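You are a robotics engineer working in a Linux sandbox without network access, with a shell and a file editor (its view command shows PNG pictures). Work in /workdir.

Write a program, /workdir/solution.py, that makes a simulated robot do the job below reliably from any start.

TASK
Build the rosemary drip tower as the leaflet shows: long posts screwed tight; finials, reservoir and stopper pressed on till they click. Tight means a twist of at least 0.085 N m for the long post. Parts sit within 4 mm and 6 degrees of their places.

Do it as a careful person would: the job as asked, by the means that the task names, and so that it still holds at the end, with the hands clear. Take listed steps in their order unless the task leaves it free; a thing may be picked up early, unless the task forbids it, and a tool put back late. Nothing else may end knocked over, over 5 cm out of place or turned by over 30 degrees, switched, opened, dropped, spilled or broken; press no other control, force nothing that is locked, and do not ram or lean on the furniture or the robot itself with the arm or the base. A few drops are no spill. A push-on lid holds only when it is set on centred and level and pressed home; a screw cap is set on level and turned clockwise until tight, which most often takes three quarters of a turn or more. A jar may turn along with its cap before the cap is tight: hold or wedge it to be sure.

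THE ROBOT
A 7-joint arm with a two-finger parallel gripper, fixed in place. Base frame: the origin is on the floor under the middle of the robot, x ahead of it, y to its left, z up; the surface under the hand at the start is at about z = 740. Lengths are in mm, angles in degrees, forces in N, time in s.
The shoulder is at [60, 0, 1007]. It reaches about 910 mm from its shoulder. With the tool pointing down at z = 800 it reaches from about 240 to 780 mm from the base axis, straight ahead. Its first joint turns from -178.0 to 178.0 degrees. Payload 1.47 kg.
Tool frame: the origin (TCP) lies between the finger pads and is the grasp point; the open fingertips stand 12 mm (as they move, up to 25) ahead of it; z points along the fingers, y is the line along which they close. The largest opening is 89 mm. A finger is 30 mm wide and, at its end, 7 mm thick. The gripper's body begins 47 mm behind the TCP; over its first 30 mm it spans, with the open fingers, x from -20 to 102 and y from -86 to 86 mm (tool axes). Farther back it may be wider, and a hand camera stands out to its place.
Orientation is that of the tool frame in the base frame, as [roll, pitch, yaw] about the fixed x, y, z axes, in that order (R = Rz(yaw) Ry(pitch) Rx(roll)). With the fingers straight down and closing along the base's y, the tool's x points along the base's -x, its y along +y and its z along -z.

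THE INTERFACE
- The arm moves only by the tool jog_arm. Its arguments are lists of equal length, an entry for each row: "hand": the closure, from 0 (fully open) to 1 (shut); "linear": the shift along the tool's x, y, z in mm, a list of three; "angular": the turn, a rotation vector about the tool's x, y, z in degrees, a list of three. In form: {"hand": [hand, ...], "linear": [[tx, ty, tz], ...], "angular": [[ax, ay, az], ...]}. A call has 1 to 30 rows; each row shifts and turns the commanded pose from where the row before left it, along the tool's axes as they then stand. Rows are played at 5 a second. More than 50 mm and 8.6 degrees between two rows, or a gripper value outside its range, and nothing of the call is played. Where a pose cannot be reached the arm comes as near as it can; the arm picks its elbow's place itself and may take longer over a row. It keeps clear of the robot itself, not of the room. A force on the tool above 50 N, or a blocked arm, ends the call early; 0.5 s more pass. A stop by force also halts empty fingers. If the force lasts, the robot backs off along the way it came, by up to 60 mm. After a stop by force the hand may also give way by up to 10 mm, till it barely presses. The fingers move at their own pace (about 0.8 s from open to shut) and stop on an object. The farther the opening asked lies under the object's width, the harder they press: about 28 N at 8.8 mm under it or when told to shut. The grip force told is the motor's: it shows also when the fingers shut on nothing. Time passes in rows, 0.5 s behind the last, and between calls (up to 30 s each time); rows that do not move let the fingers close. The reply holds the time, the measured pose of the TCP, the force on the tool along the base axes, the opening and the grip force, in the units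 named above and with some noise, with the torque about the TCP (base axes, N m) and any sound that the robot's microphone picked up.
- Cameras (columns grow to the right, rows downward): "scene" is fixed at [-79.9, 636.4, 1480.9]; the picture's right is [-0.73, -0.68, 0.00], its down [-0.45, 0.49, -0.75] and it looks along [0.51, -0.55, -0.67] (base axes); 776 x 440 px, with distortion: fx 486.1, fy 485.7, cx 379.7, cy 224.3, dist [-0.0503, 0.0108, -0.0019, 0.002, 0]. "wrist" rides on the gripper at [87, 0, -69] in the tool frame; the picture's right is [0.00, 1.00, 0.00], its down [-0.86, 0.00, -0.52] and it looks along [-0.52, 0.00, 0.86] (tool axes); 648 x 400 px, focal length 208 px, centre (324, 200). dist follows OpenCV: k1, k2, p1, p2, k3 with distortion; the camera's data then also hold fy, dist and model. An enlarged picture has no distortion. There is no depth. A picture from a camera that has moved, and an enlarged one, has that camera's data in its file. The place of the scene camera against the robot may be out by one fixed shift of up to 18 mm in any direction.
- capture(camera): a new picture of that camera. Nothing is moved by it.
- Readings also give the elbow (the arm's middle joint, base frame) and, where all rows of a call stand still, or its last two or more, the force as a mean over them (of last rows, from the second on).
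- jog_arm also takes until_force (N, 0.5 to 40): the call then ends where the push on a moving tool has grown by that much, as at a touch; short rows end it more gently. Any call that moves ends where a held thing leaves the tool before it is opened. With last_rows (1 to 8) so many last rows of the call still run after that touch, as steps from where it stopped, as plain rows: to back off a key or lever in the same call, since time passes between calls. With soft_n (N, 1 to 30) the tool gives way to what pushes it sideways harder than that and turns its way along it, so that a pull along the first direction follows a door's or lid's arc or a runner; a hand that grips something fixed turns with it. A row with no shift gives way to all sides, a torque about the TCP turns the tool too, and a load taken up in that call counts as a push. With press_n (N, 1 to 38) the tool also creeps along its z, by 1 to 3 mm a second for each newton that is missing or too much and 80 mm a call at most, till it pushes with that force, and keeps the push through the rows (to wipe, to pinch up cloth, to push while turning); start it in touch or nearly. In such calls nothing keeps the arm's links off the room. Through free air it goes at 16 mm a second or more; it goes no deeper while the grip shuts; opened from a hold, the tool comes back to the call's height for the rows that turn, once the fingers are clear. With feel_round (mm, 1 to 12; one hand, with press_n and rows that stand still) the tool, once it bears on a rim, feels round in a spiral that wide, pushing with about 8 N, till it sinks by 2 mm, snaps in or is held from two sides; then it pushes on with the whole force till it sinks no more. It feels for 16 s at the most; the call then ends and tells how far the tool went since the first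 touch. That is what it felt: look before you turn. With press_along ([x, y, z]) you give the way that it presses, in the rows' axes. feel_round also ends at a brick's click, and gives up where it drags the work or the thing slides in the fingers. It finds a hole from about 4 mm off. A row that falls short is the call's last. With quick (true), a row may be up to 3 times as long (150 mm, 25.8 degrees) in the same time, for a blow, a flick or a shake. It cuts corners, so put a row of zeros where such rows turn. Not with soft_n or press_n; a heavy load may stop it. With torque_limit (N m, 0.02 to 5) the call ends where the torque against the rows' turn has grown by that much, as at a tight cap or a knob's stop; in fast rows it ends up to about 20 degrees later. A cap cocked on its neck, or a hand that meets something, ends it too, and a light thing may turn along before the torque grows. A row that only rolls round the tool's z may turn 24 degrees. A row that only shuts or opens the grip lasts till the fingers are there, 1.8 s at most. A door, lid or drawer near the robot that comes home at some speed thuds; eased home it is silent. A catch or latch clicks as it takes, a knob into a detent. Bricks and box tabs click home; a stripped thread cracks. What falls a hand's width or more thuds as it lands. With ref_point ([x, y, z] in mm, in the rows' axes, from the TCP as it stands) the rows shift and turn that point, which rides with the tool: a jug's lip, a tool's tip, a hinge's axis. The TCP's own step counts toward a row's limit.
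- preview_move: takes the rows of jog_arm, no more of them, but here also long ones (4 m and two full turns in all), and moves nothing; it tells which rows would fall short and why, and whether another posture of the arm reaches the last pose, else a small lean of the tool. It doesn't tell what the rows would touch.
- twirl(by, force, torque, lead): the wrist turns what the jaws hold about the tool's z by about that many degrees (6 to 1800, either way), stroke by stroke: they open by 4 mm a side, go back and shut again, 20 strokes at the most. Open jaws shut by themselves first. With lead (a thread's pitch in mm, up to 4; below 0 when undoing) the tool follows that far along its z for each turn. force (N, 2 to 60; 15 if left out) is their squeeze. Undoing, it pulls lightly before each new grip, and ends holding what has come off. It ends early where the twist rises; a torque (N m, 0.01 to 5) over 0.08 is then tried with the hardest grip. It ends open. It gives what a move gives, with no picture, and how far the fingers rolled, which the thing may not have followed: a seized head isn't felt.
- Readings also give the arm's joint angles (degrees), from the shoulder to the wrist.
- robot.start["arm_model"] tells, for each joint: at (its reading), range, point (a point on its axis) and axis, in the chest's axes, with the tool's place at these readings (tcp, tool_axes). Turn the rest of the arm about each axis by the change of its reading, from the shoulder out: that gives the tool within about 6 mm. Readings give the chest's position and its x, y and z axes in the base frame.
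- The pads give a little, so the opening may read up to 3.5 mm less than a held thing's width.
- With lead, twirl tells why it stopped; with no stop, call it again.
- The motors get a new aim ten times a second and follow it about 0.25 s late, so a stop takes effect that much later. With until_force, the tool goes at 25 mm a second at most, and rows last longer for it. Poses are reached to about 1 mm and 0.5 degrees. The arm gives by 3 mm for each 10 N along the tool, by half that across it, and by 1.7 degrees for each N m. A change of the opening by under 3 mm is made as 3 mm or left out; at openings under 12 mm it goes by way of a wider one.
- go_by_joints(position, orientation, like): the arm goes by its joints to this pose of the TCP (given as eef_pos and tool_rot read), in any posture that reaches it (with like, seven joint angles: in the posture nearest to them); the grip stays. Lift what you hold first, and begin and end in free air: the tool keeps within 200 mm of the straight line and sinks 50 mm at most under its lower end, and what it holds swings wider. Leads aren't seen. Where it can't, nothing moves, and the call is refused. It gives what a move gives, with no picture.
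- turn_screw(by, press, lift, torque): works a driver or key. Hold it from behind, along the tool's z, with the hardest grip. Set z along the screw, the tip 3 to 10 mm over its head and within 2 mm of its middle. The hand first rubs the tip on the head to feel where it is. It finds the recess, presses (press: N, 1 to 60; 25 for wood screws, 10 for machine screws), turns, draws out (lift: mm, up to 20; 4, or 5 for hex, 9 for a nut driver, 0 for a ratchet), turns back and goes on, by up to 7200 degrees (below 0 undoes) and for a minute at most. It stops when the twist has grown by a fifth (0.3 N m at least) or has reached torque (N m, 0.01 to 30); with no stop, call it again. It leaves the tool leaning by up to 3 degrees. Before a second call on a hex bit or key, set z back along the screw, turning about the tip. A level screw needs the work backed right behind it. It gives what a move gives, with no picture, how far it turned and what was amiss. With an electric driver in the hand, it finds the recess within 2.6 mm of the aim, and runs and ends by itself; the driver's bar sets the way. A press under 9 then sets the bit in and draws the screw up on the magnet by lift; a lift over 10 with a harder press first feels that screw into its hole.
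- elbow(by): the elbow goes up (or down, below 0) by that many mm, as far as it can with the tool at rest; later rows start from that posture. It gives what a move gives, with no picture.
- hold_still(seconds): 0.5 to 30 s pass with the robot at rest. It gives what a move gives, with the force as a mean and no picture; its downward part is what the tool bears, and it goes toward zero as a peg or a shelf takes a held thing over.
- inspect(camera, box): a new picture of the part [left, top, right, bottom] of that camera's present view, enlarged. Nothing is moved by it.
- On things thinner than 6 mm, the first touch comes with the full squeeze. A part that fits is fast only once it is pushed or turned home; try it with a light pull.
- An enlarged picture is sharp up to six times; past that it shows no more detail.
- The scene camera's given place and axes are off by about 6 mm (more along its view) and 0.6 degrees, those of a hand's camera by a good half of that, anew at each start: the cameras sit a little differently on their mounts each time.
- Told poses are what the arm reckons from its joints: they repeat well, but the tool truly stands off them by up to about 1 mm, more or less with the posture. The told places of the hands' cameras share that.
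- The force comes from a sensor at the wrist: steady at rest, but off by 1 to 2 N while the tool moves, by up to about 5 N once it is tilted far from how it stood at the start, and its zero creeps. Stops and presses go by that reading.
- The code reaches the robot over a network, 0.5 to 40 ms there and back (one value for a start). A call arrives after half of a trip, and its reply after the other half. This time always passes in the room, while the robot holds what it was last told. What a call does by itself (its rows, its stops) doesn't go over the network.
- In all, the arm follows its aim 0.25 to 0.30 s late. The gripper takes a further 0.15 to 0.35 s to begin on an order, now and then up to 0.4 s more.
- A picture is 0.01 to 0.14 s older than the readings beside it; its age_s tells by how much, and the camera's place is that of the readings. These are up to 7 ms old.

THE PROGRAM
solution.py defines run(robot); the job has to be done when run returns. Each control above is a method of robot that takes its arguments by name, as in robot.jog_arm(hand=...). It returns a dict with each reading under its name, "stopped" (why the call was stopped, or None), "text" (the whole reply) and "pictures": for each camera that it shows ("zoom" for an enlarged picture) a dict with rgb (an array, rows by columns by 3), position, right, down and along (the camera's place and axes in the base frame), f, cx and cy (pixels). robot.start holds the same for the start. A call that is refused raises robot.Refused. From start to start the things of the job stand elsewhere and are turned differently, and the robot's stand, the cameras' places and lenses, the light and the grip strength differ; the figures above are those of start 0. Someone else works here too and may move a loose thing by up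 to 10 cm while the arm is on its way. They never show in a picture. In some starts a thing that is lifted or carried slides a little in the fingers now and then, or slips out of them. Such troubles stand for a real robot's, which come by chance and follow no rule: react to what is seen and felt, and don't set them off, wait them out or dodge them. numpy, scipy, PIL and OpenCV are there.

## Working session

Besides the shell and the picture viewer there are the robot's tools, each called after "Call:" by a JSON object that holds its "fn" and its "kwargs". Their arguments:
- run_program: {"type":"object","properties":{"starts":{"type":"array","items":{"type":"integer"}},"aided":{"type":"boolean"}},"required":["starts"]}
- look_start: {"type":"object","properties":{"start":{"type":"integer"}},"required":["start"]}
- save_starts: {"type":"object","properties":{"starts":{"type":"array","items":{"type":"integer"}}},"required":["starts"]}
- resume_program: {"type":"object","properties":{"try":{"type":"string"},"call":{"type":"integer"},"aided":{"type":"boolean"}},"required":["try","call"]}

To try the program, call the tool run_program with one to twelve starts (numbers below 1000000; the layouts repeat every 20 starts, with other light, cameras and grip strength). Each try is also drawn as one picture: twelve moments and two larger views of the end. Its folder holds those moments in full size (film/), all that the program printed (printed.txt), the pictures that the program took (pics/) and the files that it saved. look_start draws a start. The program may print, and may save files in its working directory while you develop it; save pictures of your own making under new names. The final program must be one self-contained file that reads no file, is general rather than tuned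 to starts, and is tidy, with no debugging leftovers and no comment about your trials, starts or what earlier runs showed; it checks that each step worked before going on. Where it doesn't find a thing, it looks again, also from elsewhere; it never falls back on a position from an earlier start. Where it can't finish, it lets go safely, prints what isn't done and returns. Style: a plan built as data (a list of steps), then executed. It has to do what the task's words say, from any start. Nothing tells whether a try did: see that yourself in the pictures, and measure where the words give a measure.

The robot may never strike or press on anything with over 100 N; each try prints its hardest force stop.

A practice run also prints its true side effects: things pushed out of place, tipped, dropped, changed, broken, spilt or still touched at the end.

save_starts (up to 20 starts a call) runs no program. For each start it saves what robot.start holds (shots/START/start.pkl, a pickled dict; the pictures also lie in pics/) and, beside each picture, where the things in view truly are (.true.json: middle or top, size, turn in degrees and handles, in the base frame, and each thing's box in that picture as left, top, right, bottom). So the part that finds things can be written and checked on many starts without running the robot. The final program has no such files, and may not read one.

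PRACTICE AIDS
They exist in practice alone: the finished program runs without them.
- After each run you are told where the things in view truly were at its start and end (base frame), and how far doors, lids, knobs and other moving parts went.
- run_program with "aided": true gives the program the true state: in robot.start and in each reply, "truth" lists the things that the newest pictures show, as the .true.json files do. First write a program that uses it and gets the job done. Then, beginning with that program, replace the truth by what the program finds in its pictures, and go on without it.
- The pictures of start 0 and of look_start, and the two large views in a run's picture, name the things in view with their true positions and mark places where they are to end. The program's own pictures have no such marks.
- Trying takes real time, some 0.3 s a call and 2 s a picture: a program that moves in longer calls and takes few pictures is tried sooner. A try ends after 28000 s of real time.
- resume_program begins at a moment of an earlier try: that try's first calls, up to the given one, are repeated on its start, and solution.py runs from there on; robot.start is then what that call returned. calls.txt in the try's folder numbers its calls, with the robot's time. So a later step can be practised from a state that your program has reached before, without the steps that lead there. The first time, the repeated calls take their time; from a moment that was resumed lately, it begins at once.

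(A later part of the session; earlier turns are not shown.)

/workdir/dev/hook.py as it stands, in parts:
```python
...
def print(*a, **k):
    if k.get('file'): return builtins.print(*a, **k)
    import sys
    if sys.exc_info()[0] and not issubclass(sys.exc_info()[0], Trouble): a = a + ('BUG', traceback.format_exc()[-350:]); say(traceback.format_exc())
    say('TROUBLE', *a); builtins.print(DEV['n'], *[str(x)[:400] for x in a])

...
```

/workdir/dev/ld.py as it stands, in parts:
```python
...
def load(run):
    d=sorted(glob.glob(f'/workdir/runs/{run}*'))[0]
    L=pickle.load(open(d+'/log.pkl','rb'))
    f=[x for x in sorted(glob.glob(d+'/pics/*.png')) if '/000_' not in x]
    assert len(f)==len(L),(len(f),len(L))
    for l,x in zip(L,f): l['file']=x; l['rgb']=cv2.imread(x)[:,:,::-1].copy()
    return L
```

Call:
{"fn": "run_program", "kwargs": {"starts": [16,30,32,34,35,37,40,43,47,49,51,53], "aided": true}}

```text
start 16: the program ran to its end; ended at 1023 s after 452 calls; force stops 0; side effects: none; picture: runs/028_start16/film.png
truly, at the start (base frame, mm): tower base middle [470.0, 498.0, 757.0], turned 134.0 degrees; short post middle [252.0, 667.0, 791.0], turned -27.0 degrees; short post middle [301.0, 642.0, 791.0], turned -27.0 degrees; short post middle [351.0, 617.0, 791.0], turned -27.0 degrees; ring shelf middle [657.0, 286.0, 745.0], turned -171.0 degrees; ring shelf middle [902.0, 172.0, 745.0], turned 110.0 degrees; drip dish middle [154.0, 614.0, 747.0], turned -71.0 degrees; small carafe middle [261.0, 534.0, 773.0], turned -83.0 degrees; infusion cup middle [168.0, 492.0, 770.0], turned 125.0 degrees; steel filter middle [45.0, 640.0, 766.0], turned -157.0 degrees; rosemary pod middle [574.0, 131.0, 769.0], turned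 -133.0 degrees; spreader lid middle [496.0, 180.0, 748.0], turned 36.0 degrees; drip valve middle [656.0, 72.0, 761.0], turned -55.0 degrees; long post middle [277.0, 715.0, 810.0], turned -27.0 degrees; finial middle [304.0, 326.0, 751.0], turned -19.0 degrees; long post middle [326.0, 690.0, 810.0], turned -27.0 degrees
truly, at the end (base frame, mm): tower base middle [470.0, 497.0, 757.0], turned 134.0 degrees; short post middle [522.0, 482.0, 923.0], turned -88.0 degrees; short post middle [431.0, 459.0, 923.0], turned -88.0 degrees; short post middle [457.0, 549.0, 923.0], turned -57.0 degrees; ring shelf middle [470.0, 496.0, 873.0], turned -106.0 degrees; ring shelf middle [470.0, 497.0, 953.0], turned 134.0 degrees; drip dish middle [471.0, 496.0, 766.0], turned -45.0 degrees; small carafe middle [472.0, 495.0, 796.0], turned -113.0 degrees; infusion cup middle [471.0, 495.0, 874.0], turned 95.0 degrees; steel filter middle [471.0, 495.0, 888.0], turned 142.0 degrees; spreader lid middle [472.0, 493.0, 923.0], turned 50.0 degrees; drip valve middle [656.0, 72.0, 761.0], turned -55.0 degrees; finial middle [431.0, 459.0, 969.0], turned -18.0 degrees; long post middle [431.0, 459.0, 828.0], turned -70.0 degrees; finial middle [457.0, 549.0, 969.0], turned -122.0 degrees; long post middle [457.0, 549.0, 828.0], turned -47.0 degrees
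152 drip dish: the drip dish slipped from the fingers
448 FAILED the finial can't be taken where it lies

start 30: the program ran to its end; ended at 1249 s after 631 calls; force stops 0; side effects: none; picture: runs/028_start30/film.png
truly, at the start (base frame, mm): tower base middle [489.0, 384.0, 757.0], turned -44.0 degrees; short post middle [251.0, 568.0, 791.0], turned -30.0 degrees; short post middle [298.0, 540.0, 791.0], turned -30.0 degrees; short post middle [346.0, 513.0, 791.0], turned -30.0 degrees; ring shelf middle [672.0, 251.0, 745.0], turned 144.0 degrees; ring shelf middle [830.0, 146.0, 745.0], turned 145.0 degrees; drip dish middle [244.0, 750.0, 747.0], turned 119.0 degrees; small carafe middle [231.0, 363.0, 773.0], turned 24.0 degrees; infusion cup middle [152.0, 493.0, 770.0], turned 59.0 degrees; steel filter middle [126.0, 637.0, 766.0], turned -26.0 degrees; rosemary pod middle [299.0, 274.0, 769.0], turned -161.0 degrees; spreader lid middle [298.0, 411.0, 748.0], turned -99.0 degrees; drip valve middle [618.0, 87.0, 761.0], turned 17.0 degrees; long post middle [277.0, 614.0, 810.0], turned -30.0 degrees; finial middle [190.0, 416.0, 751.0], turned 148.0 degrees; long post middle [325.0, 587.0, 810.0], turned -30.0 degrees
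truly, at the end (base frame, mm): tower base middle [488.0, 384.0, 757.0], turned -44.0 degrees; short post middle [503.0, 333.0, 923.0], turned -88.0 degrees; ring shelf middle [488.0, 385.0, 873.0], turned -164.0 degrees; ring shelf middle [488.0, 386.0, 953.0], turned -164.0 degrees; drip dish middle [489.0, 385.0, 766.0], turned -75.0 degrees; small carafe middle [489.0, 386.0, 796.0], turned -157.0 degrees; infusion cup middle [488.0, 386.0, 874.0], turned 30.0 degrees; drip valve middle [488.0, 386.0, 968.0], turned 49.0 degrees; long post middle [503.0, 332.0, 827.0], turned -73.0 degrees; finial middle [526.0, 423.0, 969.0], turned 103.0 degrees; finial middle [503.0, 333.0, 969.0], turned 122.0 degrees; finial middle [436.0, 398.0, 969.0], turned -160.0 degrees; amber reservoir middle [488.0, 386.0, 1016.0], turned 76.0 degrees; stopper middle [488.0, 386.0, 1056.0], turned -30.0 degrees
141 carafe: the carafe slipped from the fingers

start 32: the program ran to its end; ended at 1396 s after 672 calls; force stops 0; side effects: none; picture: runs/028_start32/film.png
truly, at the start (base frame, mm): tower base middle [341.0, 510.0, 757.0], turned 144.0 degrees; short post middle [164.0, 692.0, 791.0], turned -38.0 degrees; short post middle [207.0, 658.0, 791.0], turned -38.0 degrees; short post middle [251.0, 625.0, 791.0], turned -38.0 degrees; ring shelf middle [499.0, 318.0, 745.0], turned -125.0 degrees; ring shelf middle [711.0, 150.0, 745.0], turned -156.0 degrees; drip dish middle [-21.0, 683.0, 747.0], turned -18.0 degrees; small carafe middle [137.0, 609.0, 773.0], turned 84.0 degrees; infusion cup middle [20.0, 554.0, 770.0], turned 124.0 degrees; steel filter middle [194.0, 431.0, 766.0], turned -129.0 degrees; rosemary pod middle [441.0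, 79.0, 769.0], turned -3.0 degrees; spreader lid middle [299.0, 285.0, 748.0], turned -3.0 degrees; drip valve middle [585.0, 220.0, 761.0], turned -38.0 degrees; long post middle [197.0, 734.0, 810.0], turned -38.0 degrees; finial middle [122.0, 766.0, 751.0], turned -116.0 degrees; long post middle [240.0, 701.0, 810.0], turned -38.0 degrees
truly, at the end (base frame, mm): tower base middle [342.0, 510.0, 757.0], turned 144.0 degrees; short post middle [311.0, 466.0, 923.0], turned -63.0 degrees; short post middle [320.0, 560.0, 923.0], turned -44.0 degrees; ring shelf middle [343.0, 511.0, 873.0], turned -96.0 degrees; ring shelf middle [342.0, 511.0, 953.0], turned -95.0 degrees; drip dish middle [343.0, 511.0, 766.0], turned 67.0 degrees; small carafe middle [344.0, 511.0, 796.0], turned 48.0 degrees; infusion cup middle [343.0, 510.0, 874.0], turned 88.0 degrees; steel filter middle [344.0, 511.0, 888.0], turned -149.0 degrees; spreader lid middle [345.0, 510.0, 923.0], turned -9.0 degrees; drip valve middle [342.0, 511.0, 968.0], turned 65.0 degrees; finial middle [395.0, 505.0, 969.0], turned -149.0 degrees; long post middle [310.0, 466.0, 828.0], turned -52.0 degrees; finial middle [311.0, 466.0, 969.0], turned 176.0 degrees; long post middle [320.0, 559.0, 827.0], turned -60.0 degrees; finial middle [320.0, 560.0, 969.0], turned -177.0 degrees
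428 finial 2: the finial slipped from the fingers
549 drip valve: the drip valve slipped from the fingers

start 34: the program ran to its end; ended at 1239 s after 599 calls; force stops 0; side effects: none; picture: runs/028_start34/film.png
truly, at the start (base frame, mm): tower base middle [340.0, 441.0, 757.0], turned -57.0 degrees; short post middle [190.0, 660.0, 791.0], turned -41.0 degrees; short post middle [231.0, 624.0, 791.0], turned -41.0 degrees; short post middle [273.0, 588.0, 791.0], turned -41.0 degrees; ring shelf middle [540.0, 377.0, 745.0], turned -42.0 degrees; ring shelf middle [712.0, 230.0, 745.0], turned 100.0 degrees; drip dish middle [-46.0, 567.0, 747.0], turned -3.0 degrees; small carafe middle [35.0, 478.0, 773.0], turned -37.0 degrees; infusion cup middle [30.0, 723.0, 770.0], turned -120.0 degrees; steel filter middle [140.0, 532.0, 766.0], turned -141.0 degrees; rosemary pod middle [276.0, 217.0, 769.0], turned -56.0 degrees; spreader lid middle [390.0, 234.0, 748.0], turned 34.0 degrees; drip valve middle [479.0, 97.0, 761.0], turned 175.0 degrees; long post middle [225.0, 701.0, 810.0], turned -41.0 degrees; finial middle [334.0, 750.0, 751.0], turned -92.0 degrees; long post middle [267.0, 665.0, 810.0], turned -41.0 degrees
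truly, at the end (base frame, mm): tower base middle [341.0, 440.0, 757.0], turned -57.0 degrees; short post middle [344.0, 387.0, 923.0], turned -53.0 degrees; short post middle [293.0, 465.0, 923.0], turned -9.0 degrees; ring shelf middle [342.0, 441.0, 873.0], turned -57.0 degrees; ring shelf middle [342.0, 441.0, 953.0], turned -177.0 degrees; drip dish middle [342.0, 440.0, 766.0], turned 1.0 degrees; small carafe middle [343.0, 440.0, 796.0], turned -95.0 degrees; infusion cup middle [342.0, 441.0, 874.0], turned -147.0 degrees; steel filter middle [342.0, 442.0, 888.0], turned -153.0 degrees; drip valve middle [343.0, 441.0, 968.0], turned -137.0 degrees; long post middle [344.0, 386.0, 828.0], turned -61.0 degrees; finial middle [344.0, 387.0, 969.0], turned -89.0 degrees; long post middle [293.0, 465.0, 828.0], turned -64.0 degrees; finial middle [387.0, 470.0, 969.0], turned 26.0 degrees; long post middle [386.0, 470.0, 828.0], turned -80.0 degrees; finial middle [293.0, 465.0, 969.0], turned 132.0 degrees
361 finial 2: the finial isn't where it was

start 35: the program ran to its end; ended at 1152 s after 582 calls; force stops 0; side effects: none; picture: runs/028_start35/film.png
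truly, at the start (base frame, mm): tower base middle [417.0, 379.0, 757.0], turned -35.0 degrees; short post middle [227.0, 640.0, 791.0], turned -72.0 degrees; short post middle [245.0, 588.0, 791.0], turned -72.0 degrees; short post middle [262.0, 536.0, 791.0], turned -72.0 degrees; ring shelf middle [573.0, 272.0, 745.0], turned -135.0 degrees; ring shelf middle [859.0, 208.0, 745.0], turned 60.0 degrees; drip dish middle [226.0, 410.0, 747.0], turned 161.0 degrees; small carafe middle [155.0, 516.0, 773.0], turned -26.0 degrees; infusion cup middle [297.0, 256.0, 770.0], turned 9.0 degrees; steel filter middle [194.0, 309.0, 766.0], turned 175.0 degrees; rosemary pod middle [334.0, 178.0, 769.0], turned 91.0 degrees; spreader lid middle [498.0, 16.0, 748.0], turned 100.0 degrees; drip valve middle [668.0, 139.0, 761.0], turned -145.0 degrees; long post middle [278.0, 657.0, 810.0], turned -72.0 degrees; finial middle [-5.0, 522.0, 751.0], turned 32.0 degrees; long post middle [296.0, 605.0, 810.0], turned -72.0 degrees
truly, at the end (base frame, mm): tower base middle [418.0, 378.0, 757.0], turned -35.0 degrees; short post middle [441.0, 329.0, 923.0], turned -45.0 degrees; short post middle [364.0, 382.0, 923.0], turned -122.0 degrees; short post middle [449.0, 422.0, 923.0], turned -105.0 degrees; ring shelf middle [418.0, 377.0, 873.0], turned -155.0 degrees; ring shelf middle [418.0, 377.0, 953.0], turned -155.0 degrees; drip dish middle [418.0, 379.0, 766.0], turned -99.0 degrees; small carafe middle [418.0, 380.0, 796.0], turned -45.0 degrees; infusion cup middle [419.0, 377.0, 874.0], turned -39.0 degrees; steel filter middle [419.0, 377.0, 888.0], turned 155.0 degrees; drip valve middle [419.0, 377.0, 968.0], turned -121.0 degrees; long post middle [441.0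, 329.0, 828.0], turned -96.0 degrees; finial middle [364.0, 382.0, 969.0], turned 42.0 degrees; long post middle [364.0, 382.0, 828.0], turned -84.0 degrees; finial middle [441.0, 329.0, 969.0], turned 69.0 degrees; long post middle [448.0, 422.0, 827.0], turned -89.0 degrees
141 lower shelf: the ring shelf isn't where it was

start 37: the program ran to its end; ended at 1267 s after 611 calls; force stops 0; side effects: none; picture: runs/028_start37/film.png
truly, at the start (base frame, mm): tower base middle [324.0, 422.0, 757.0], turned 140.0 degrees; short post middle [182.0, 636.0, 791.0], turned -44.0 degrees; short post middle [221.0, 597.0, 791.0], turned -44.0 degrees; short post middle [260.0, 559.0, 791.0], turned -44.0 degrees; ring shelf middle [533.0, 350.0, 745.0], turned -40.0 degrees; ring shelf middle [696.0, 28.0, 745.0], turned -167.0 degrees; drip dish middle [84.0, 457.0, 747.0], turned -84.0 degrees; small carafe middle [167.0, 735.0, 773.0], turned -29.0 degrees; infusion cup middle [154.0, 541.0, 770.0], turned 41.0 degrees; steel filter middle [207.0, 338.0, 766.0], turned -95.0 degrees; rosemary pod middle [505.0, 106.0, 769.0], turned 64.0 degrees; spreader lid middle [308.0, 234.0, 748.0], turned 73.0 degrees; drip valve middle [744.0, 292.0, 761.0], turned -121.0 degrees; long post middle [219.0, 674.0, 810.0], turned -44.0 degrees; finial middle [98.0, 584.0, 751.0], turned 100.0 degrees; long post middle [259.0, 636.0, 810.0], turned -44.0 degrees
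truly, at the end (base frame, mm): tower base middle [325.0, 422.0, 757.0], turned 140.0 degrees; short post middle [379.0, 413.0, 923.0], turned -108.0 degrees; short post middle [291.0, 381.0, 923.0], turned -54.0 degrees; ring shelf middle [326.0, 422.0, 873.0], turned 20.0 degrees; ring shelf middle [326.0, 422.0, 953.0], turned -100.0 degrees; drip dish middle [326.0, 423.0, 766.0], turned -65.0 degrees; small carafe middle [326.0, 423.0, 796.0], turned 66.0 degrees; infusion cup middle [326.0, 422.0, 874.0], turned 6.0 degrees; steel filter middle [327.0, 422.0, 888.0], turned -120.0 degrees; drip valve middle [327.0, 422.0, 968.0], turned -87.0 degrees; long post middle [378.0, 413.0, 828.0], turned -59.0 degrees; finial middle [307.0, 473.0, 969.0], turned 76.0 degrees; long post middle [290.0, 381.0, 828.0], turned -46.0 degrees; finial middle [291.0, 381.0, 969.0], turned -49.0 degrees; finial middle [379.0, 413.0, 969.0], turned 69.0 degrees; amber reservoir middle [327.0, 422.0, 1016.0], turned 50.0 degrees
163 infusion cup: the infusion cup isn't where it was
413 finial 2: the finial slipped from the fingers

start 40: the program ran to its end; ended at 1132 s after 553 calls; force stops 0; side effects: none; picture: runs/028_start40/film.png
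truly, at the start (base frame, mm): tower base middle [478.0, 42.0, 757.0], turned -88.0 degrees; short post middle [494.0, 400.0, 791.0], turned -87.0 degrees; short post middle [497.0, 345.0, 791.0], turned -87.0 degrees; short post middle [500.0, 291.0, 791.0], turned -87.0 degrees; ring shelf middle [559.0, -161.0, 745.0], turned -22.0 degrees; ring shelf middle [631.0, -360.0, 745.0], turned 144.0 degrees; drip dish middle [368.0, 205.0, 747.0], turned -61.0 degrees; small carafe middle [719.0, 346.0, 773.0], turned 22.0 degrees; infusion cup middle [344.0, 444.0, 770.0], turned -35.0 degrees; steel filter middle [308.0, 108.0, 766.0], turned -40.0 degrees; rosemary pod middle [489.0, 220.0, 769.0], turned 42.0 degrees; spreader lid middle [332.0, -50.0, 748.0], turned -42.0 degrees; drip valve middle [437.0, -354.0, 761.0], turned -74.0 degrees; long post middle [548.0, 403.0, 810.0], turned -87.0 degrees; finial middle [657.0, 386.0, 751.0], turned 86.0 degrees; long post middle [551.0, 348.0, 810.0], turned -87.0 degrees
truly, at the end (base frame, mm): tower base middle [477.0, 43.0, 757.0], turned -88.0 degrees; short post middle [531.0, 45.0, 923.0], turned -132.0 degrees; short post middle [448.0, 89.0, 923.0], turned -176.0 degrees; ring shelf middle [477.0, 43.0, 873.0], turned 32.0 degrees; ring shelf middle [476.0, 43.0, 953.0], turned 152.0 degrees; drip dish middle [477.0, 43.0, 766.0], turned -92.0 degrees; small carafe middle [478.0, 44.0, 796.0], turned -67.0 degrees; infusion cup middle [477.0, 44.0, 874.0], turned -93.0 degrees; steel filter middle [477.0, 44.0, 888.0], turned -69.0 degrees; drip valve middle [476.0, 44.0, 968.0], turned -28.0 degrees; long post middle [531.0, 45.0, 828.0], turned -124.0 degrees; finial middle [531.0, 45.0, 969.0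], turned 72.0 degrees; long post middle [451.0, -5.0, 828.0], turned -125.0 degrees; finial middle [451.0, -5.0, 969.0], turned -91.0 degrees; long post middle [448.0, 89.0, 828.0], turned -109.0 degrees; finial middle [448.0, 89.0, 969.0], turned 77.0 degrees
293 upper shelf: the ring shelf slipped from the fingers

start 43: the program ran to its end; ended at 1264 s after 657 calls; force stops 0; side effects: none; picture: runs/028_start43/film.png
truly, at the start (base frame, mm): tower base middle [300.0, 301.0, 757.0], turned 146.0 degrees; short post middle [188.0, 580.0, 791.0], turned -46.0 degrees; short post middle [226.0, 540.0, 791.0], turned -46.0 degrees; short post middle [263.0, 501.0, 791.0], turned -46.0 degrees; ring shelf middle [589.0, 274.0, 745.0], turned -53.0 degrees; ring shelf middle [783.0, 232.0, 745.0], turned 47.0 degrees; drip dish middle [24.0, 481.0, 747.0], turned -52.0 degrees; small carafe middle [153.0, 463.0, 773.0], turned 71.0 degrees; infusion cup middle [90.0, 399.0, 770.0], turned -47.0 degrees; steel filter middle [76.0, 635.0, 766.0], turned -88.0 degrees; rosemary pod middle [460.0, 350.0, 769.0], turned 76.0 degrees; spreader lid middle [572.0, 98.0, 748.0], turned -61.0 degrees; drip valve middle [472.0, 183.0, 761.0], turned -88.0 degrees; long post middle [227.0, 618.0, 810.0], turned -46.0 degrees; finial middle [373.0, 488.0, 751.0], turned 86.0 degrees; long post middle [265.0, 578.0, 810.0], turned -46.0 degrees
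truly, at the end (base frame, mm): tower base middle [301.0, 301.0, 757.0], turned 146.0 degrees; short post middle [272.0, 256.0, 923.0], turned -65.0 degrees; short post middle [278.0, 350.0, 923.0], turned -115.0 degrees; ring shelf middle [302.0, 301.0, 873.0], turned 26.0 degrees; ring shelf middle [302.0, 301.0, 953.0], turned 26.0 degrees; drip dish middle [302.0, 302.0, 766.0], turned 5.0 degrees; small carafe middle [301.0, 303.0, 796.0], turned 112.0 degrees; infusion cup middle [303.0, 302.0, 874.0], turned -81.0 degrees; steel filter middle [303.0, 302.0, 888.0], turned -121.0 degrees; drip valve middle [303.0, 302.0, 968.0], turned -61.0 degrees; finial middle [272.0, 256.0, 969.0], turned 123.0 degrees; long post middle [271.0, 256.0, 828.0], turned -27.0 degrees; finial middle [355.0, 297.0, 969.0], turned 106.0 degrees; long post middle [277.0, 349.0, 828.0], turned -62.0 degrees; finial middle [278.0, 350.0, 969.0], turned -167.0 degrees; amber reservoir middle [303.0, 302.0, 1016.0], turned -123.0 degrees
70 long post 2: the long post slipped from the fingers
295 short post 1: the short post slipped from the fingers
315 short post 1: the short post isn't where it was
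459 finial 2: the finial sits badly in the hand

start 47: the program ran to its end; ended at 886 s after 390 calls; force stops 0; side effects: none; picture: runs/028_start47/film.png
truly, at the start (base frame, mm): tower base middle [495.0, 387.0, 757.0], turned -136.0 degrees; short post middle [239.0, 614.0, 791.0], turned -13.0 degrees; short post middle [293.0, 601.0, 791.0], turned -13.0 degrees; short post middle [346.0, 589.0, 791.0], turned -13.0 degrees; ring shelf middle [679.0, 267.0, 745.0], turned -49.0 degrees; ring shelf middle [837.0, 121.0, 745.0], turned -12.0 degrees; drip dish middle [108.0, 615.0, 747.0], turned 34.0 degrees; small carafe middle [243.0, 506.0, 773.0], turned -46.0 degrees; infusion cup middle [274.0, 414.0, 770.0], turned -54.0 degrees; steel filter middle [127.0, 490.0, 766.0], turned -130.0 degrees; rosemary pod middle [584.0, 195.0, 769.0], turned 149.0 degrees; spreader lid middle [517.0, 138.0, 748.0], turned 121.0 degrees; drip valve middle [358.0, 217.0, 761.0], turned 73.0 degrees; long post middle [251.0, 666.0, 810.0], turned -13.0 degrees; finial middle [163.0, 383.0, 751.0], turned -122.0 degrees; long post middle [305.0, 654.0, 810.0], turned -13.0 degrees
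truly, at the end (base frame, mm): tower base middle [495.0, 388.0, 757.0], turned -136.0 degrees; short post middle [511.0, 440.0, 923.0], turned 1.0 degrees; short post middle [443.0, 375.0, 923.0], turned -3.0 degrees; short post middle [526.0, 583.0, 748.0], turned -140.0 degrees; ring shelf middle [496.0, 389.0, 873.0], turned -16.0 degrees; ring shelf middle [837.0, 121.0, 745.0], turned -12.0 degrees; drip dish middle [496.0, 388.0, 766.0], turned 166.0 degrees; small carafe middle [496.0, 388.0, 796.0], turned -51.0 degrees; infusion cup middle [496.0, 389.0, 874.0], turned -70.0 degrees; steel filter middle [496.0, 389.0, 888.0], turned -168.0 degrees; spreader lid middle [497.0, 390.0, 923.0], turned 150.0 degrees; drip valve middle [358.0, 217.0, 761.0], turned 73.0 degrees; long post middle [511.0, 440.0, 828.0], turned -4.0 degrees; finial middle [163.0, 383.0, 751.0], turned -122.0 degrees; long post middle [443.0, 375.0, 828.0], turned -6.0 degrees; finial middle [27.0, 567.0, 751.0], turned 7.0 degrees
121 drip dish: the drip dish slipped from the fingers
224 steel filter: the steel filter isn't where it was
370 short post 3: the short post slipped from the fingers
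387 FAILED the short post can't be taken where it lies

start 49: the program ran to its end; ended at 1094 s after 526 calls; force stops 0; side effects: none; picture: runs/028_start49/film.png
truly, at the start (base frame, mm): tower base middle [289.0, 394.0, 757.0], turned -43.0 degrees; short post middle [262.0, 608.0, 791.0], turned -48.0 degrees; short post middle [298.0, 567.0, 791.0], turned -48.0 degrees; short post middle [335.0, 526.0, 791.0], turned -48.0 degrees; ring shelf middle [572.0, 280.0, 745.0], turned -46.0 degrees; ring shelf middle [615.0, 24.0, 745.0], turned 132.0 degrees; drip dish middle [63.0, 679.0, 747.0], turned 131.0 degrees; small carafe middle [-12.0, 642.0, 773.0], turned 154.0 degrees; infusion cup middle [100.0, 501.0, 770.0], turned 145.0 degrees; steel filter middle [429.0, 227.0, 766.0], turned -155.0 degrees; rosemary pod middle [657.0, 348.0, 769.0], turned -72.0 degrees; spreader lid middle [456.0, 353.0, 748.0], turned -87.0 degrees; drip valve middle [430.0, 75.0, 761.0], turned 159.0 degrees; long post middle [302.0, 644.0, 810.0], turned -48.0 degrees; finial middle [243.0, 796.0, 751.0], turned 80.0 degrees; long post middle [339.0, 603.0, 810.0], turned -48.0 degrees
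truly, at the end (base frame, mm): tower base middle [287.0, 394.0, 757.0], turned -42.0 degrees; short post middle [234.0, 405.0, 923.0], turned -120.0 degrees; ring shelf middle [286.0, 394.0, 953.0], turned -42.0 degrees; ring shelf middle [286.0, 394.0, 873.0], turned -162.0 degrees; drip dish middle [286.0, 393.0, 766.0], turned 134.0 degrees; small carafe middle [285.0, 393.0, 796.0], turned -67.0 degrees; infusion cup middle [285.0, 394.0, 874.0], turned 120.0 degrees; steel filter middle [285.0, 394.0, 888.0], turned -122.0 degrees; drip valve middle [285.0, 394.0, 968.0], turned -154.0 degrees; long post middle [304.0, 342.0, 827.0], turned -75.0 degrees; finial middle [303.0, 342.0, 969.0], turned -97.0 degrees; long post middle [234.0, 405.0, 827.0], turned -60.0 degrees; finial middle [234.0, 405.0, 969.0], turned 9.0 degrees; long post middle [323.0, 434.0, 827.0], turned -61.0 degrees; finial middle [323.0, 434.0, 969.0], turned -10.0 degrees; amber reservoir middle [285.0, 394.0, 1016.0], turned -117.0 degrees

start 51: the program did not end by itself; ended at 1373 s after 612 calls; force stops 0; side effects: none; picture: runs/028_start51/film.png
truly, at the start (base frame, mm): tower base middle [353.0, 393.0, 757.0], turned -46.0 degrees; short post middle [201.0, 670.0, 791.0], turned -44.0 degrees; short post middle [241.0, 631.0, 791.0], turned -44.0 degrees; short post middle [280.0, 593.0, 791.0], turned -44.0 degrees; ring shelf middle [545.0, 320.0, 745.0], turned -53.0 degrees; ring shelf middle [654.0, 202.0, 745.0], turned -45.0 degrees; drip dish middle [111.0, 776.0, 747.0], turned -103.0 degrees; small carafe middle [61.0, 692.0, 773.0], turned -119.0 degrees; infusion cup middle [102.0, 461.0, 770.0], turned 148.0 degrees; steel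 filter middle [234.0, 293.0, 766.0], turned 149.0 degrees; rosemary pod middle [207.0, 485.0, 769.0], turned 129.0 degrees; spreader lid middle [396.0, 151.0, 748.0], turned 161.0 degrees; drip valve middle [560.0, 90.0, 761.0], turned -25.0 degrees; long post middle [239.0, 709.0, 810.0], turned -44.0 degrees; finial middle [77.0, 597.0, 751.0], turned -29.0 degrees; long post middle [278.0, 670.0, 810.0], turned -44.0 degrees
truly, at the end (base frame, mm): tower base middle [352.0, 390.0, 757.0], turned -47.0 degrees; short post middle [365.0, 337.0, 923.0], turned -30.0 degrees; short post middle [300.0, 405.0, 923.0], turned -121.0 degrees; short post middle [392.0, 426.0, 923.0], turned -61.0 degrees; ring shelf middle [353.0, 390.0, 873.0], turned -47.0 degrees; ring shelf middle [352.0, 389.0, 953.0], turned -47.0 degrees; drip dish middle [352.0, 389.0, 766.0], turned 90.0 degrees; small carafe middle [352.0, 389.0, 796.0], turned 135.0 degrees; infusion cup middle [352.0, 389.0, 874.0], turned 115.0 degrees; spreader lid middle [353.0, 386.0, 923.0], turned -170.0 degrees; drip valve middle [560.0, 90.0, 761.0], turned -25.0 degrees; long post middle [364.0, 337.0, 828.0], turned -66.0 degrees; finial middle [362.0, 373.0, 942.0], turned -53.0 degrees; long post middle [300.0, 405.0, 828.0], turned 95.0 degrees; finial middle [300.0, 405.0, 969.0], turned 74.0 degrees; long post middle [391.0, 427.0, 828.0], turned -71.0 degrees
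70 long post 2: the long post slipped from the fingers
212 lower shelf: the ring shelf isn't where it was
434 finial 1: the finial slipped from the fingers
462 finial 1: the finial slipped from the fingers
595 finial 3: the finial slipped from the fingers

start 53: the program ran to its end; ended at 1404 s after 672 calls; force stops 0; side effects: none; picture: runs/028_start53/film.png
truly, at the start (base frame, mm): tower base middle [328.0, 357.0, 757.0], turned -42.0 degrees; short post middle [215.0, 587.0, 791.0], turned -41.0 degrees; short post middle [257.0, 551.0, 791.0], turned -41.0 degrees; short post middle [298.0, 515.0, 791.0], turned -41.0 degrees; ring shelf middle [550.0, 193.0, 745.0], turned -50.0 degrees; ring shelf middle [756.0, 114.0, 745.0], turned -127.0 degrees; drip dish middle [101.0, 578.0, 747.0], turned -60.0 degrees; small carafe middle [383.0, 711.0, 773.0], turned 144.0 degrees; infusion cup middle [-11.0, 550.0, 770.0], turned -61.0 degrees; steel filter middle [99.0, 431.0, 766.0], turned -159.0 degrees; rosemary pod middle [363.0, 169.0, 769.0], turned -27.0 degrees; spreader lid middle [456.0, 113.0, 748.0], turned 89.0 degrees; drip valve middle [524.0, 433.0, 761.0], turned -171.0 degrees; long post middle [251.0, 627.0, 810.0], turned -41.0 degrees; finial middle [166.0, 323.0, 751.0], turned 60.0 degrees; long post middle [292.0, 591.0, 810.0], turned -41.0 degrees
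truly, at the end (base frame, mm): tower base middle [325.0, 357.0, 757.0], turned -42.0 degrees; short post middle [342.0, 306.0, 923.0], turned -38.0 degrees; short post middle [272.0, 369.0, 923.0], turned -129.0 degrees; short post middle [362.0, 398.0, 923.0], turned -85.0 degrees; ring shelf middle [325.0, 357.0, 873.0], turned -42.0 degrees; ring shelf middle [325.0, 357.0, 953.0], turned -42.0 degrees; drip dish middle [324.0, 357.0, 766.0], turned 17.0 degrees; small carafe middle [324.0, 359.0, 796.0], turned 71.0 degrees; infusion cup middle [324.0, 357.0, 874.0], turned -43.0 degrees; steel filter middle [325.0, 358.0, 888.0], turned 172.0 degrees; drip valve middle [325.0, 357.0, 968.0], turned -94.0 degrees; long post middle [342.0, 306.0, 828.0], turned -62.0 degrees; finial middle [362.0, 398.0, 969.0], turned 46.0 degrees; long post middle [273.0, 368.0, 828.0], turned -63.0 degrees; finial middle [342.0, 306.0, 969.0], turned -130.0 degrees; long post middle [361.0, 397.0, 828.0], turned -78.0 degrees
184 steel filter: the steel filter isn't where it was
209 steel filter: the steel filter slipped from the fingers
529 reservoir: the reservoir slipped from the fingers
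558 reservoir: the reservoir slipped from the fingers
```

```bash
cd /workdir/dev; cat > off.py <<'E'
# off.py RUNS : true offsets from the base axis (last time each was seen)
import pickle,glob,sys,numpy as np
for d in sorted(sum([glob.glob(f'/workdir/runs/{r}*') for r in sys.argv[1:]],[])):
    out={}
    for l in pickle.load(open(d+'/log.pkl','rb')):
        T=l.get('truth') or []; b=[t for t in T if 'base' in t['name']]
        for t in T if b else []:
            o=np.array(t['centre'][:2])-b[0]['centre'][:2]
            if np.hypot(*o)<10 and 'base' not in t['name']: out[t['name'].split()[-1][:4]+('U' if 'shelf' in t['name'] and t['centre'][2]>900 else '')]=(o,t.get('tilt'))
    print(d.split('/')[-1][4:],' '.join(f"{k}{np.hypot(*o):.1f}"+(f"/{t}" if t else '') for k,(o,t) in out.items()))
E
python3 off.py 028; python3 - <<'E'
import pickle
L=pickle.load(open('/workdir/runs/028_start16/log.pkl','rb'))
print([ (t['name'],t['centre'],t['tilt']) for t in L[-1]['truth']][:16])
E
```

```text
start16 dish1.4 cara2.8 shelU0.0 shel1.0 cup2.2 filt2.2 pod3.2 lid4.5
start30 dish1.4 cara2.2 shelU2.0 shel1.0 cup2.0 filt2.0/1 pod3.2/1 lid4.0/1 valv2.0
start32 dish1.4 cara2.2 shelU1.0 shel1.4 cup1.0 filt2.2 pod2.0 lid3.0 valv1.0
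start34 dish1.0 cara2.0 shelU1.4 shel1.4 cup1.4 filt2.2 pod2.2 lid2.8 valv2.2
start35 dish1.0 cara2.0 shelU1.0 shel1.0 cup1.4 filt1.4 pod2.2 lid2.2 valv1.4
start37 dish1.4 cara1.4 shelU1.0 shel1.0 cup1.0 filt2.0 pod2.0 lid2.2 valv2.0
start40 dish0.0 cara1.4 shelU1.0 shel0.0 cup1.0 filt1.0 pod2.2 lid2.8 valv1.4
start43 dish1.4 cara2.0 shelU1.0 shel1.0 cup2.2 filt2.2 pod3.2 lid4.1 valv2.2
start47 dish1.0 cara1.0 shelU1.0 shel1.4 cup1.4 filt1.4 pod2.8 lid2.8
start49 dish1.4 cara2.2 shelU1.0 shel1.0 cup2.0 filt2.0 pod2.0 lid3.0 valv2.0
start51 dish1.0 cara1.0 shelU1.0 shel1.0 cup1.0 filt2.0 pod3.0 lid4.0
start53 dish1.0 cara2.2 shelU0.0 shel0.0 cup1.0 filt1.0 pod1.0 lid0.0 valv0.0
[('tower base', [470.0, 497.0, 757.0], 0), ('short post', [522.0, 482.0, 923.0], 0), ('short post', [431.0, 459.0, 923.0], 0), ('short post', [457.0, 549.0, 923.0], 0), ('ring shelf', [470.0, 496.0, 873.0], 0), ('ring shelf', [470.0, 497.0, 953.0], 0), ('drip dish', [471.0, 496.0, 766.0], 0), ('small carafe', [472.0, 495.0, 796.0], 0), ('infusion cup', [471.0, 495.0, 874.0], 0), ('steel filter', [471.0, 495.0, 888.0], 0), ('rosemary pod', [471.0, 494.0, 895.0], 0), ('spreader lid', [472.0, 493.0, 923.0], 0), ('drip valve', [656.0, 72.0, 761.0], 0), ('long post', [522.0, 482.0, 827.0], 0), ('finial', [431.0, 459.0, 969.0], 0), ('long post', [431.0, 459.0, 828.0], 0)]
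```

```bash
cd /workdir/dev; python3 brief.py 028_start16 420 | cut -c1-500; python3 brief.py 028_start47 355 | cut -c1-900;  python3 brief.py 028_start51 420 | cut -c1-1500; tail -5 ../runs/028_start51/dev.txt | cut -c1-200; cat ../runs/028_start51/printed.txt | tail -5 | cut -c1-300; tail -3 ../runs/028_start51/calls.txt | cut -c1-200; ls ../runs/028_start51
```

```text
# 028_start16
448 finial 2: H.66 T.86 s1.8 T.85 locate_seated.91 locate_seated.93 s0.9 snap16 T.86 locate_seated.93
..  noplan noplan noplan !448 FAILED the finial can't be taken where it lies!
# 028_start47
360 short post 2: s0.7 T.80 locate_seated.84 locate_seated.83
..  c0.1/0 P.90 !370 short post 3: the short post slipped from the fingers! !383 SEARCH short post [ 483.  429. 1017.] 3! !387 EXAMINE True 0.87 short post [525. 581. 748.] tilt 90 dir -45 ->  [526. 583. 748.] tilt 90 dir -49 TRUE off 0.5 tilt 90! noplan noplan !387 FAILED the short post can't be taken where it lies!
# 028_start51
425 upper shelf: s0.4 T.69 locate_seated.88
540 finial 1: c1.6/0 P.73 !434 finial 1: the finial slipped from the fingers! !448 SEARCH finial [210. 349. 796.] 3! !453 EXAMINE True 0.77 finial [164. 384. 749.] tilt 90 dir -45 ->  [164. 384. 749.] tilt 90 dir -41 TRUE off 229.7 tilt 0! noplan c11.6/75 P.75 !462 finial 1: the finial slipped from the fingers! !476 SEARCH finial [164. 384. 791.] 3! !483 EXAMINE True 0.88 finial [197. 381. 749.] tilt 90 dir -150 ->  [197. 382. 749.] tilt 90 dir -149 TRUE off 246.2 tilt 0! noplan c12.9/90 P.77 H.66 H.77 s21.4 c1.7/0 P.66 H.68 !515 LOAD [ 1.8 -0.1 -0.6  0.   0.5  0. ]! T.82 s1.6 T.81 locate_seated.74 locate_seated.83 s0.4 snap22 T.83 locate_seated.86
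585 finial 2: c1.5/0 P.72 H.19 !551 LOAD [ 3.5 -0.1  3.4  0.   0.1 -0. ]! T.79 H.18 !554 LOAD [ 3.6 -0.2  3.3  0.   0.1 -0. ]! T.76 s4.2 T.74 locate_seated.76 locate_seated.79 !572 EXAMINE True 0.83 finial [300. 405. 973.] tilt 0 dir 0 ->  [300. 404. 970.] tilt 0 dir 0 TRUE off 367.2 tilt 0! s0.5 snap24 T.75 locate_seated.88
..  c1.6/0 P.66 !595 finial 3: the finial slipped from the fingers! !606 EXAMINE False 0.33 finial [364. 336. 970.] tilt 0 dir 0 ->  [364. 336. 970.] tilt 0 dir 0 TRUE off 46.2 tilt 0! !612 SEARCH finial [ 359.  347. 1014.] 3!
[606 1354.1   224] EXAMINE False 0.33 finial [364. 336. 970.] tilt 0 dir 0 ->  [364. 336. 970.] tilt 0 dir 0 TRUE off 46.2 tilt 0
[607 1366.6   224]   go_by_joints 0  [316.2, 297.3, 1061.1] F [-0.7, 0.2, 0.0] w 88.8   [ 48 -29   1 133   1  61  -1]
[609 1369.1   225]   go_by_joints 0  [325.7, 388.7, 1063.9] F [-0.8, -0.1, -0.1] w 88.8   [ 58   1   2 100  -8  83 -68]
[611 1373.0   225]   go_by_joints 0  [404.8, 319.9, 1063.6] F [-0.5, 0.0, -0.1] w 88.8   [ 44   1  -6 100   8  82  68]
[612 1373.0   225] SEARCH finial [ 359.  347. 1014.] 3
70 long post 2: the long post slipped from the fingers
212 lower shelf: the ring shelf isn't where it was
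434 finial 1: the finial slipped from the fingers
462 finial 1: the finial slipped from the fingers
595 finial 3: the finial slipped from the fingers
610 1369.5 s inspect
611 1373.0 s go_by_joints
612 1373.3 s inspect
calls.txt
dev.txt
film
film.png
log.pkl
pics
printed.txt
solution.py
states.pkl
texts.pkl
```

```bash
cd /workdir && ls && wc -l src/*.py
```

```text
__pycache__
dev
pics
runs
shots
solution.py
src
start0
   246 src/a_geometry.py
   185 src/b_kit.py
   333 src/c_vision.py
   160 src/d_arm.py
   372 src/e_room.py
   258 src/f_eyes.py
   386 src/g_work.py
    37 src/h_plan.py
  1977 total
```

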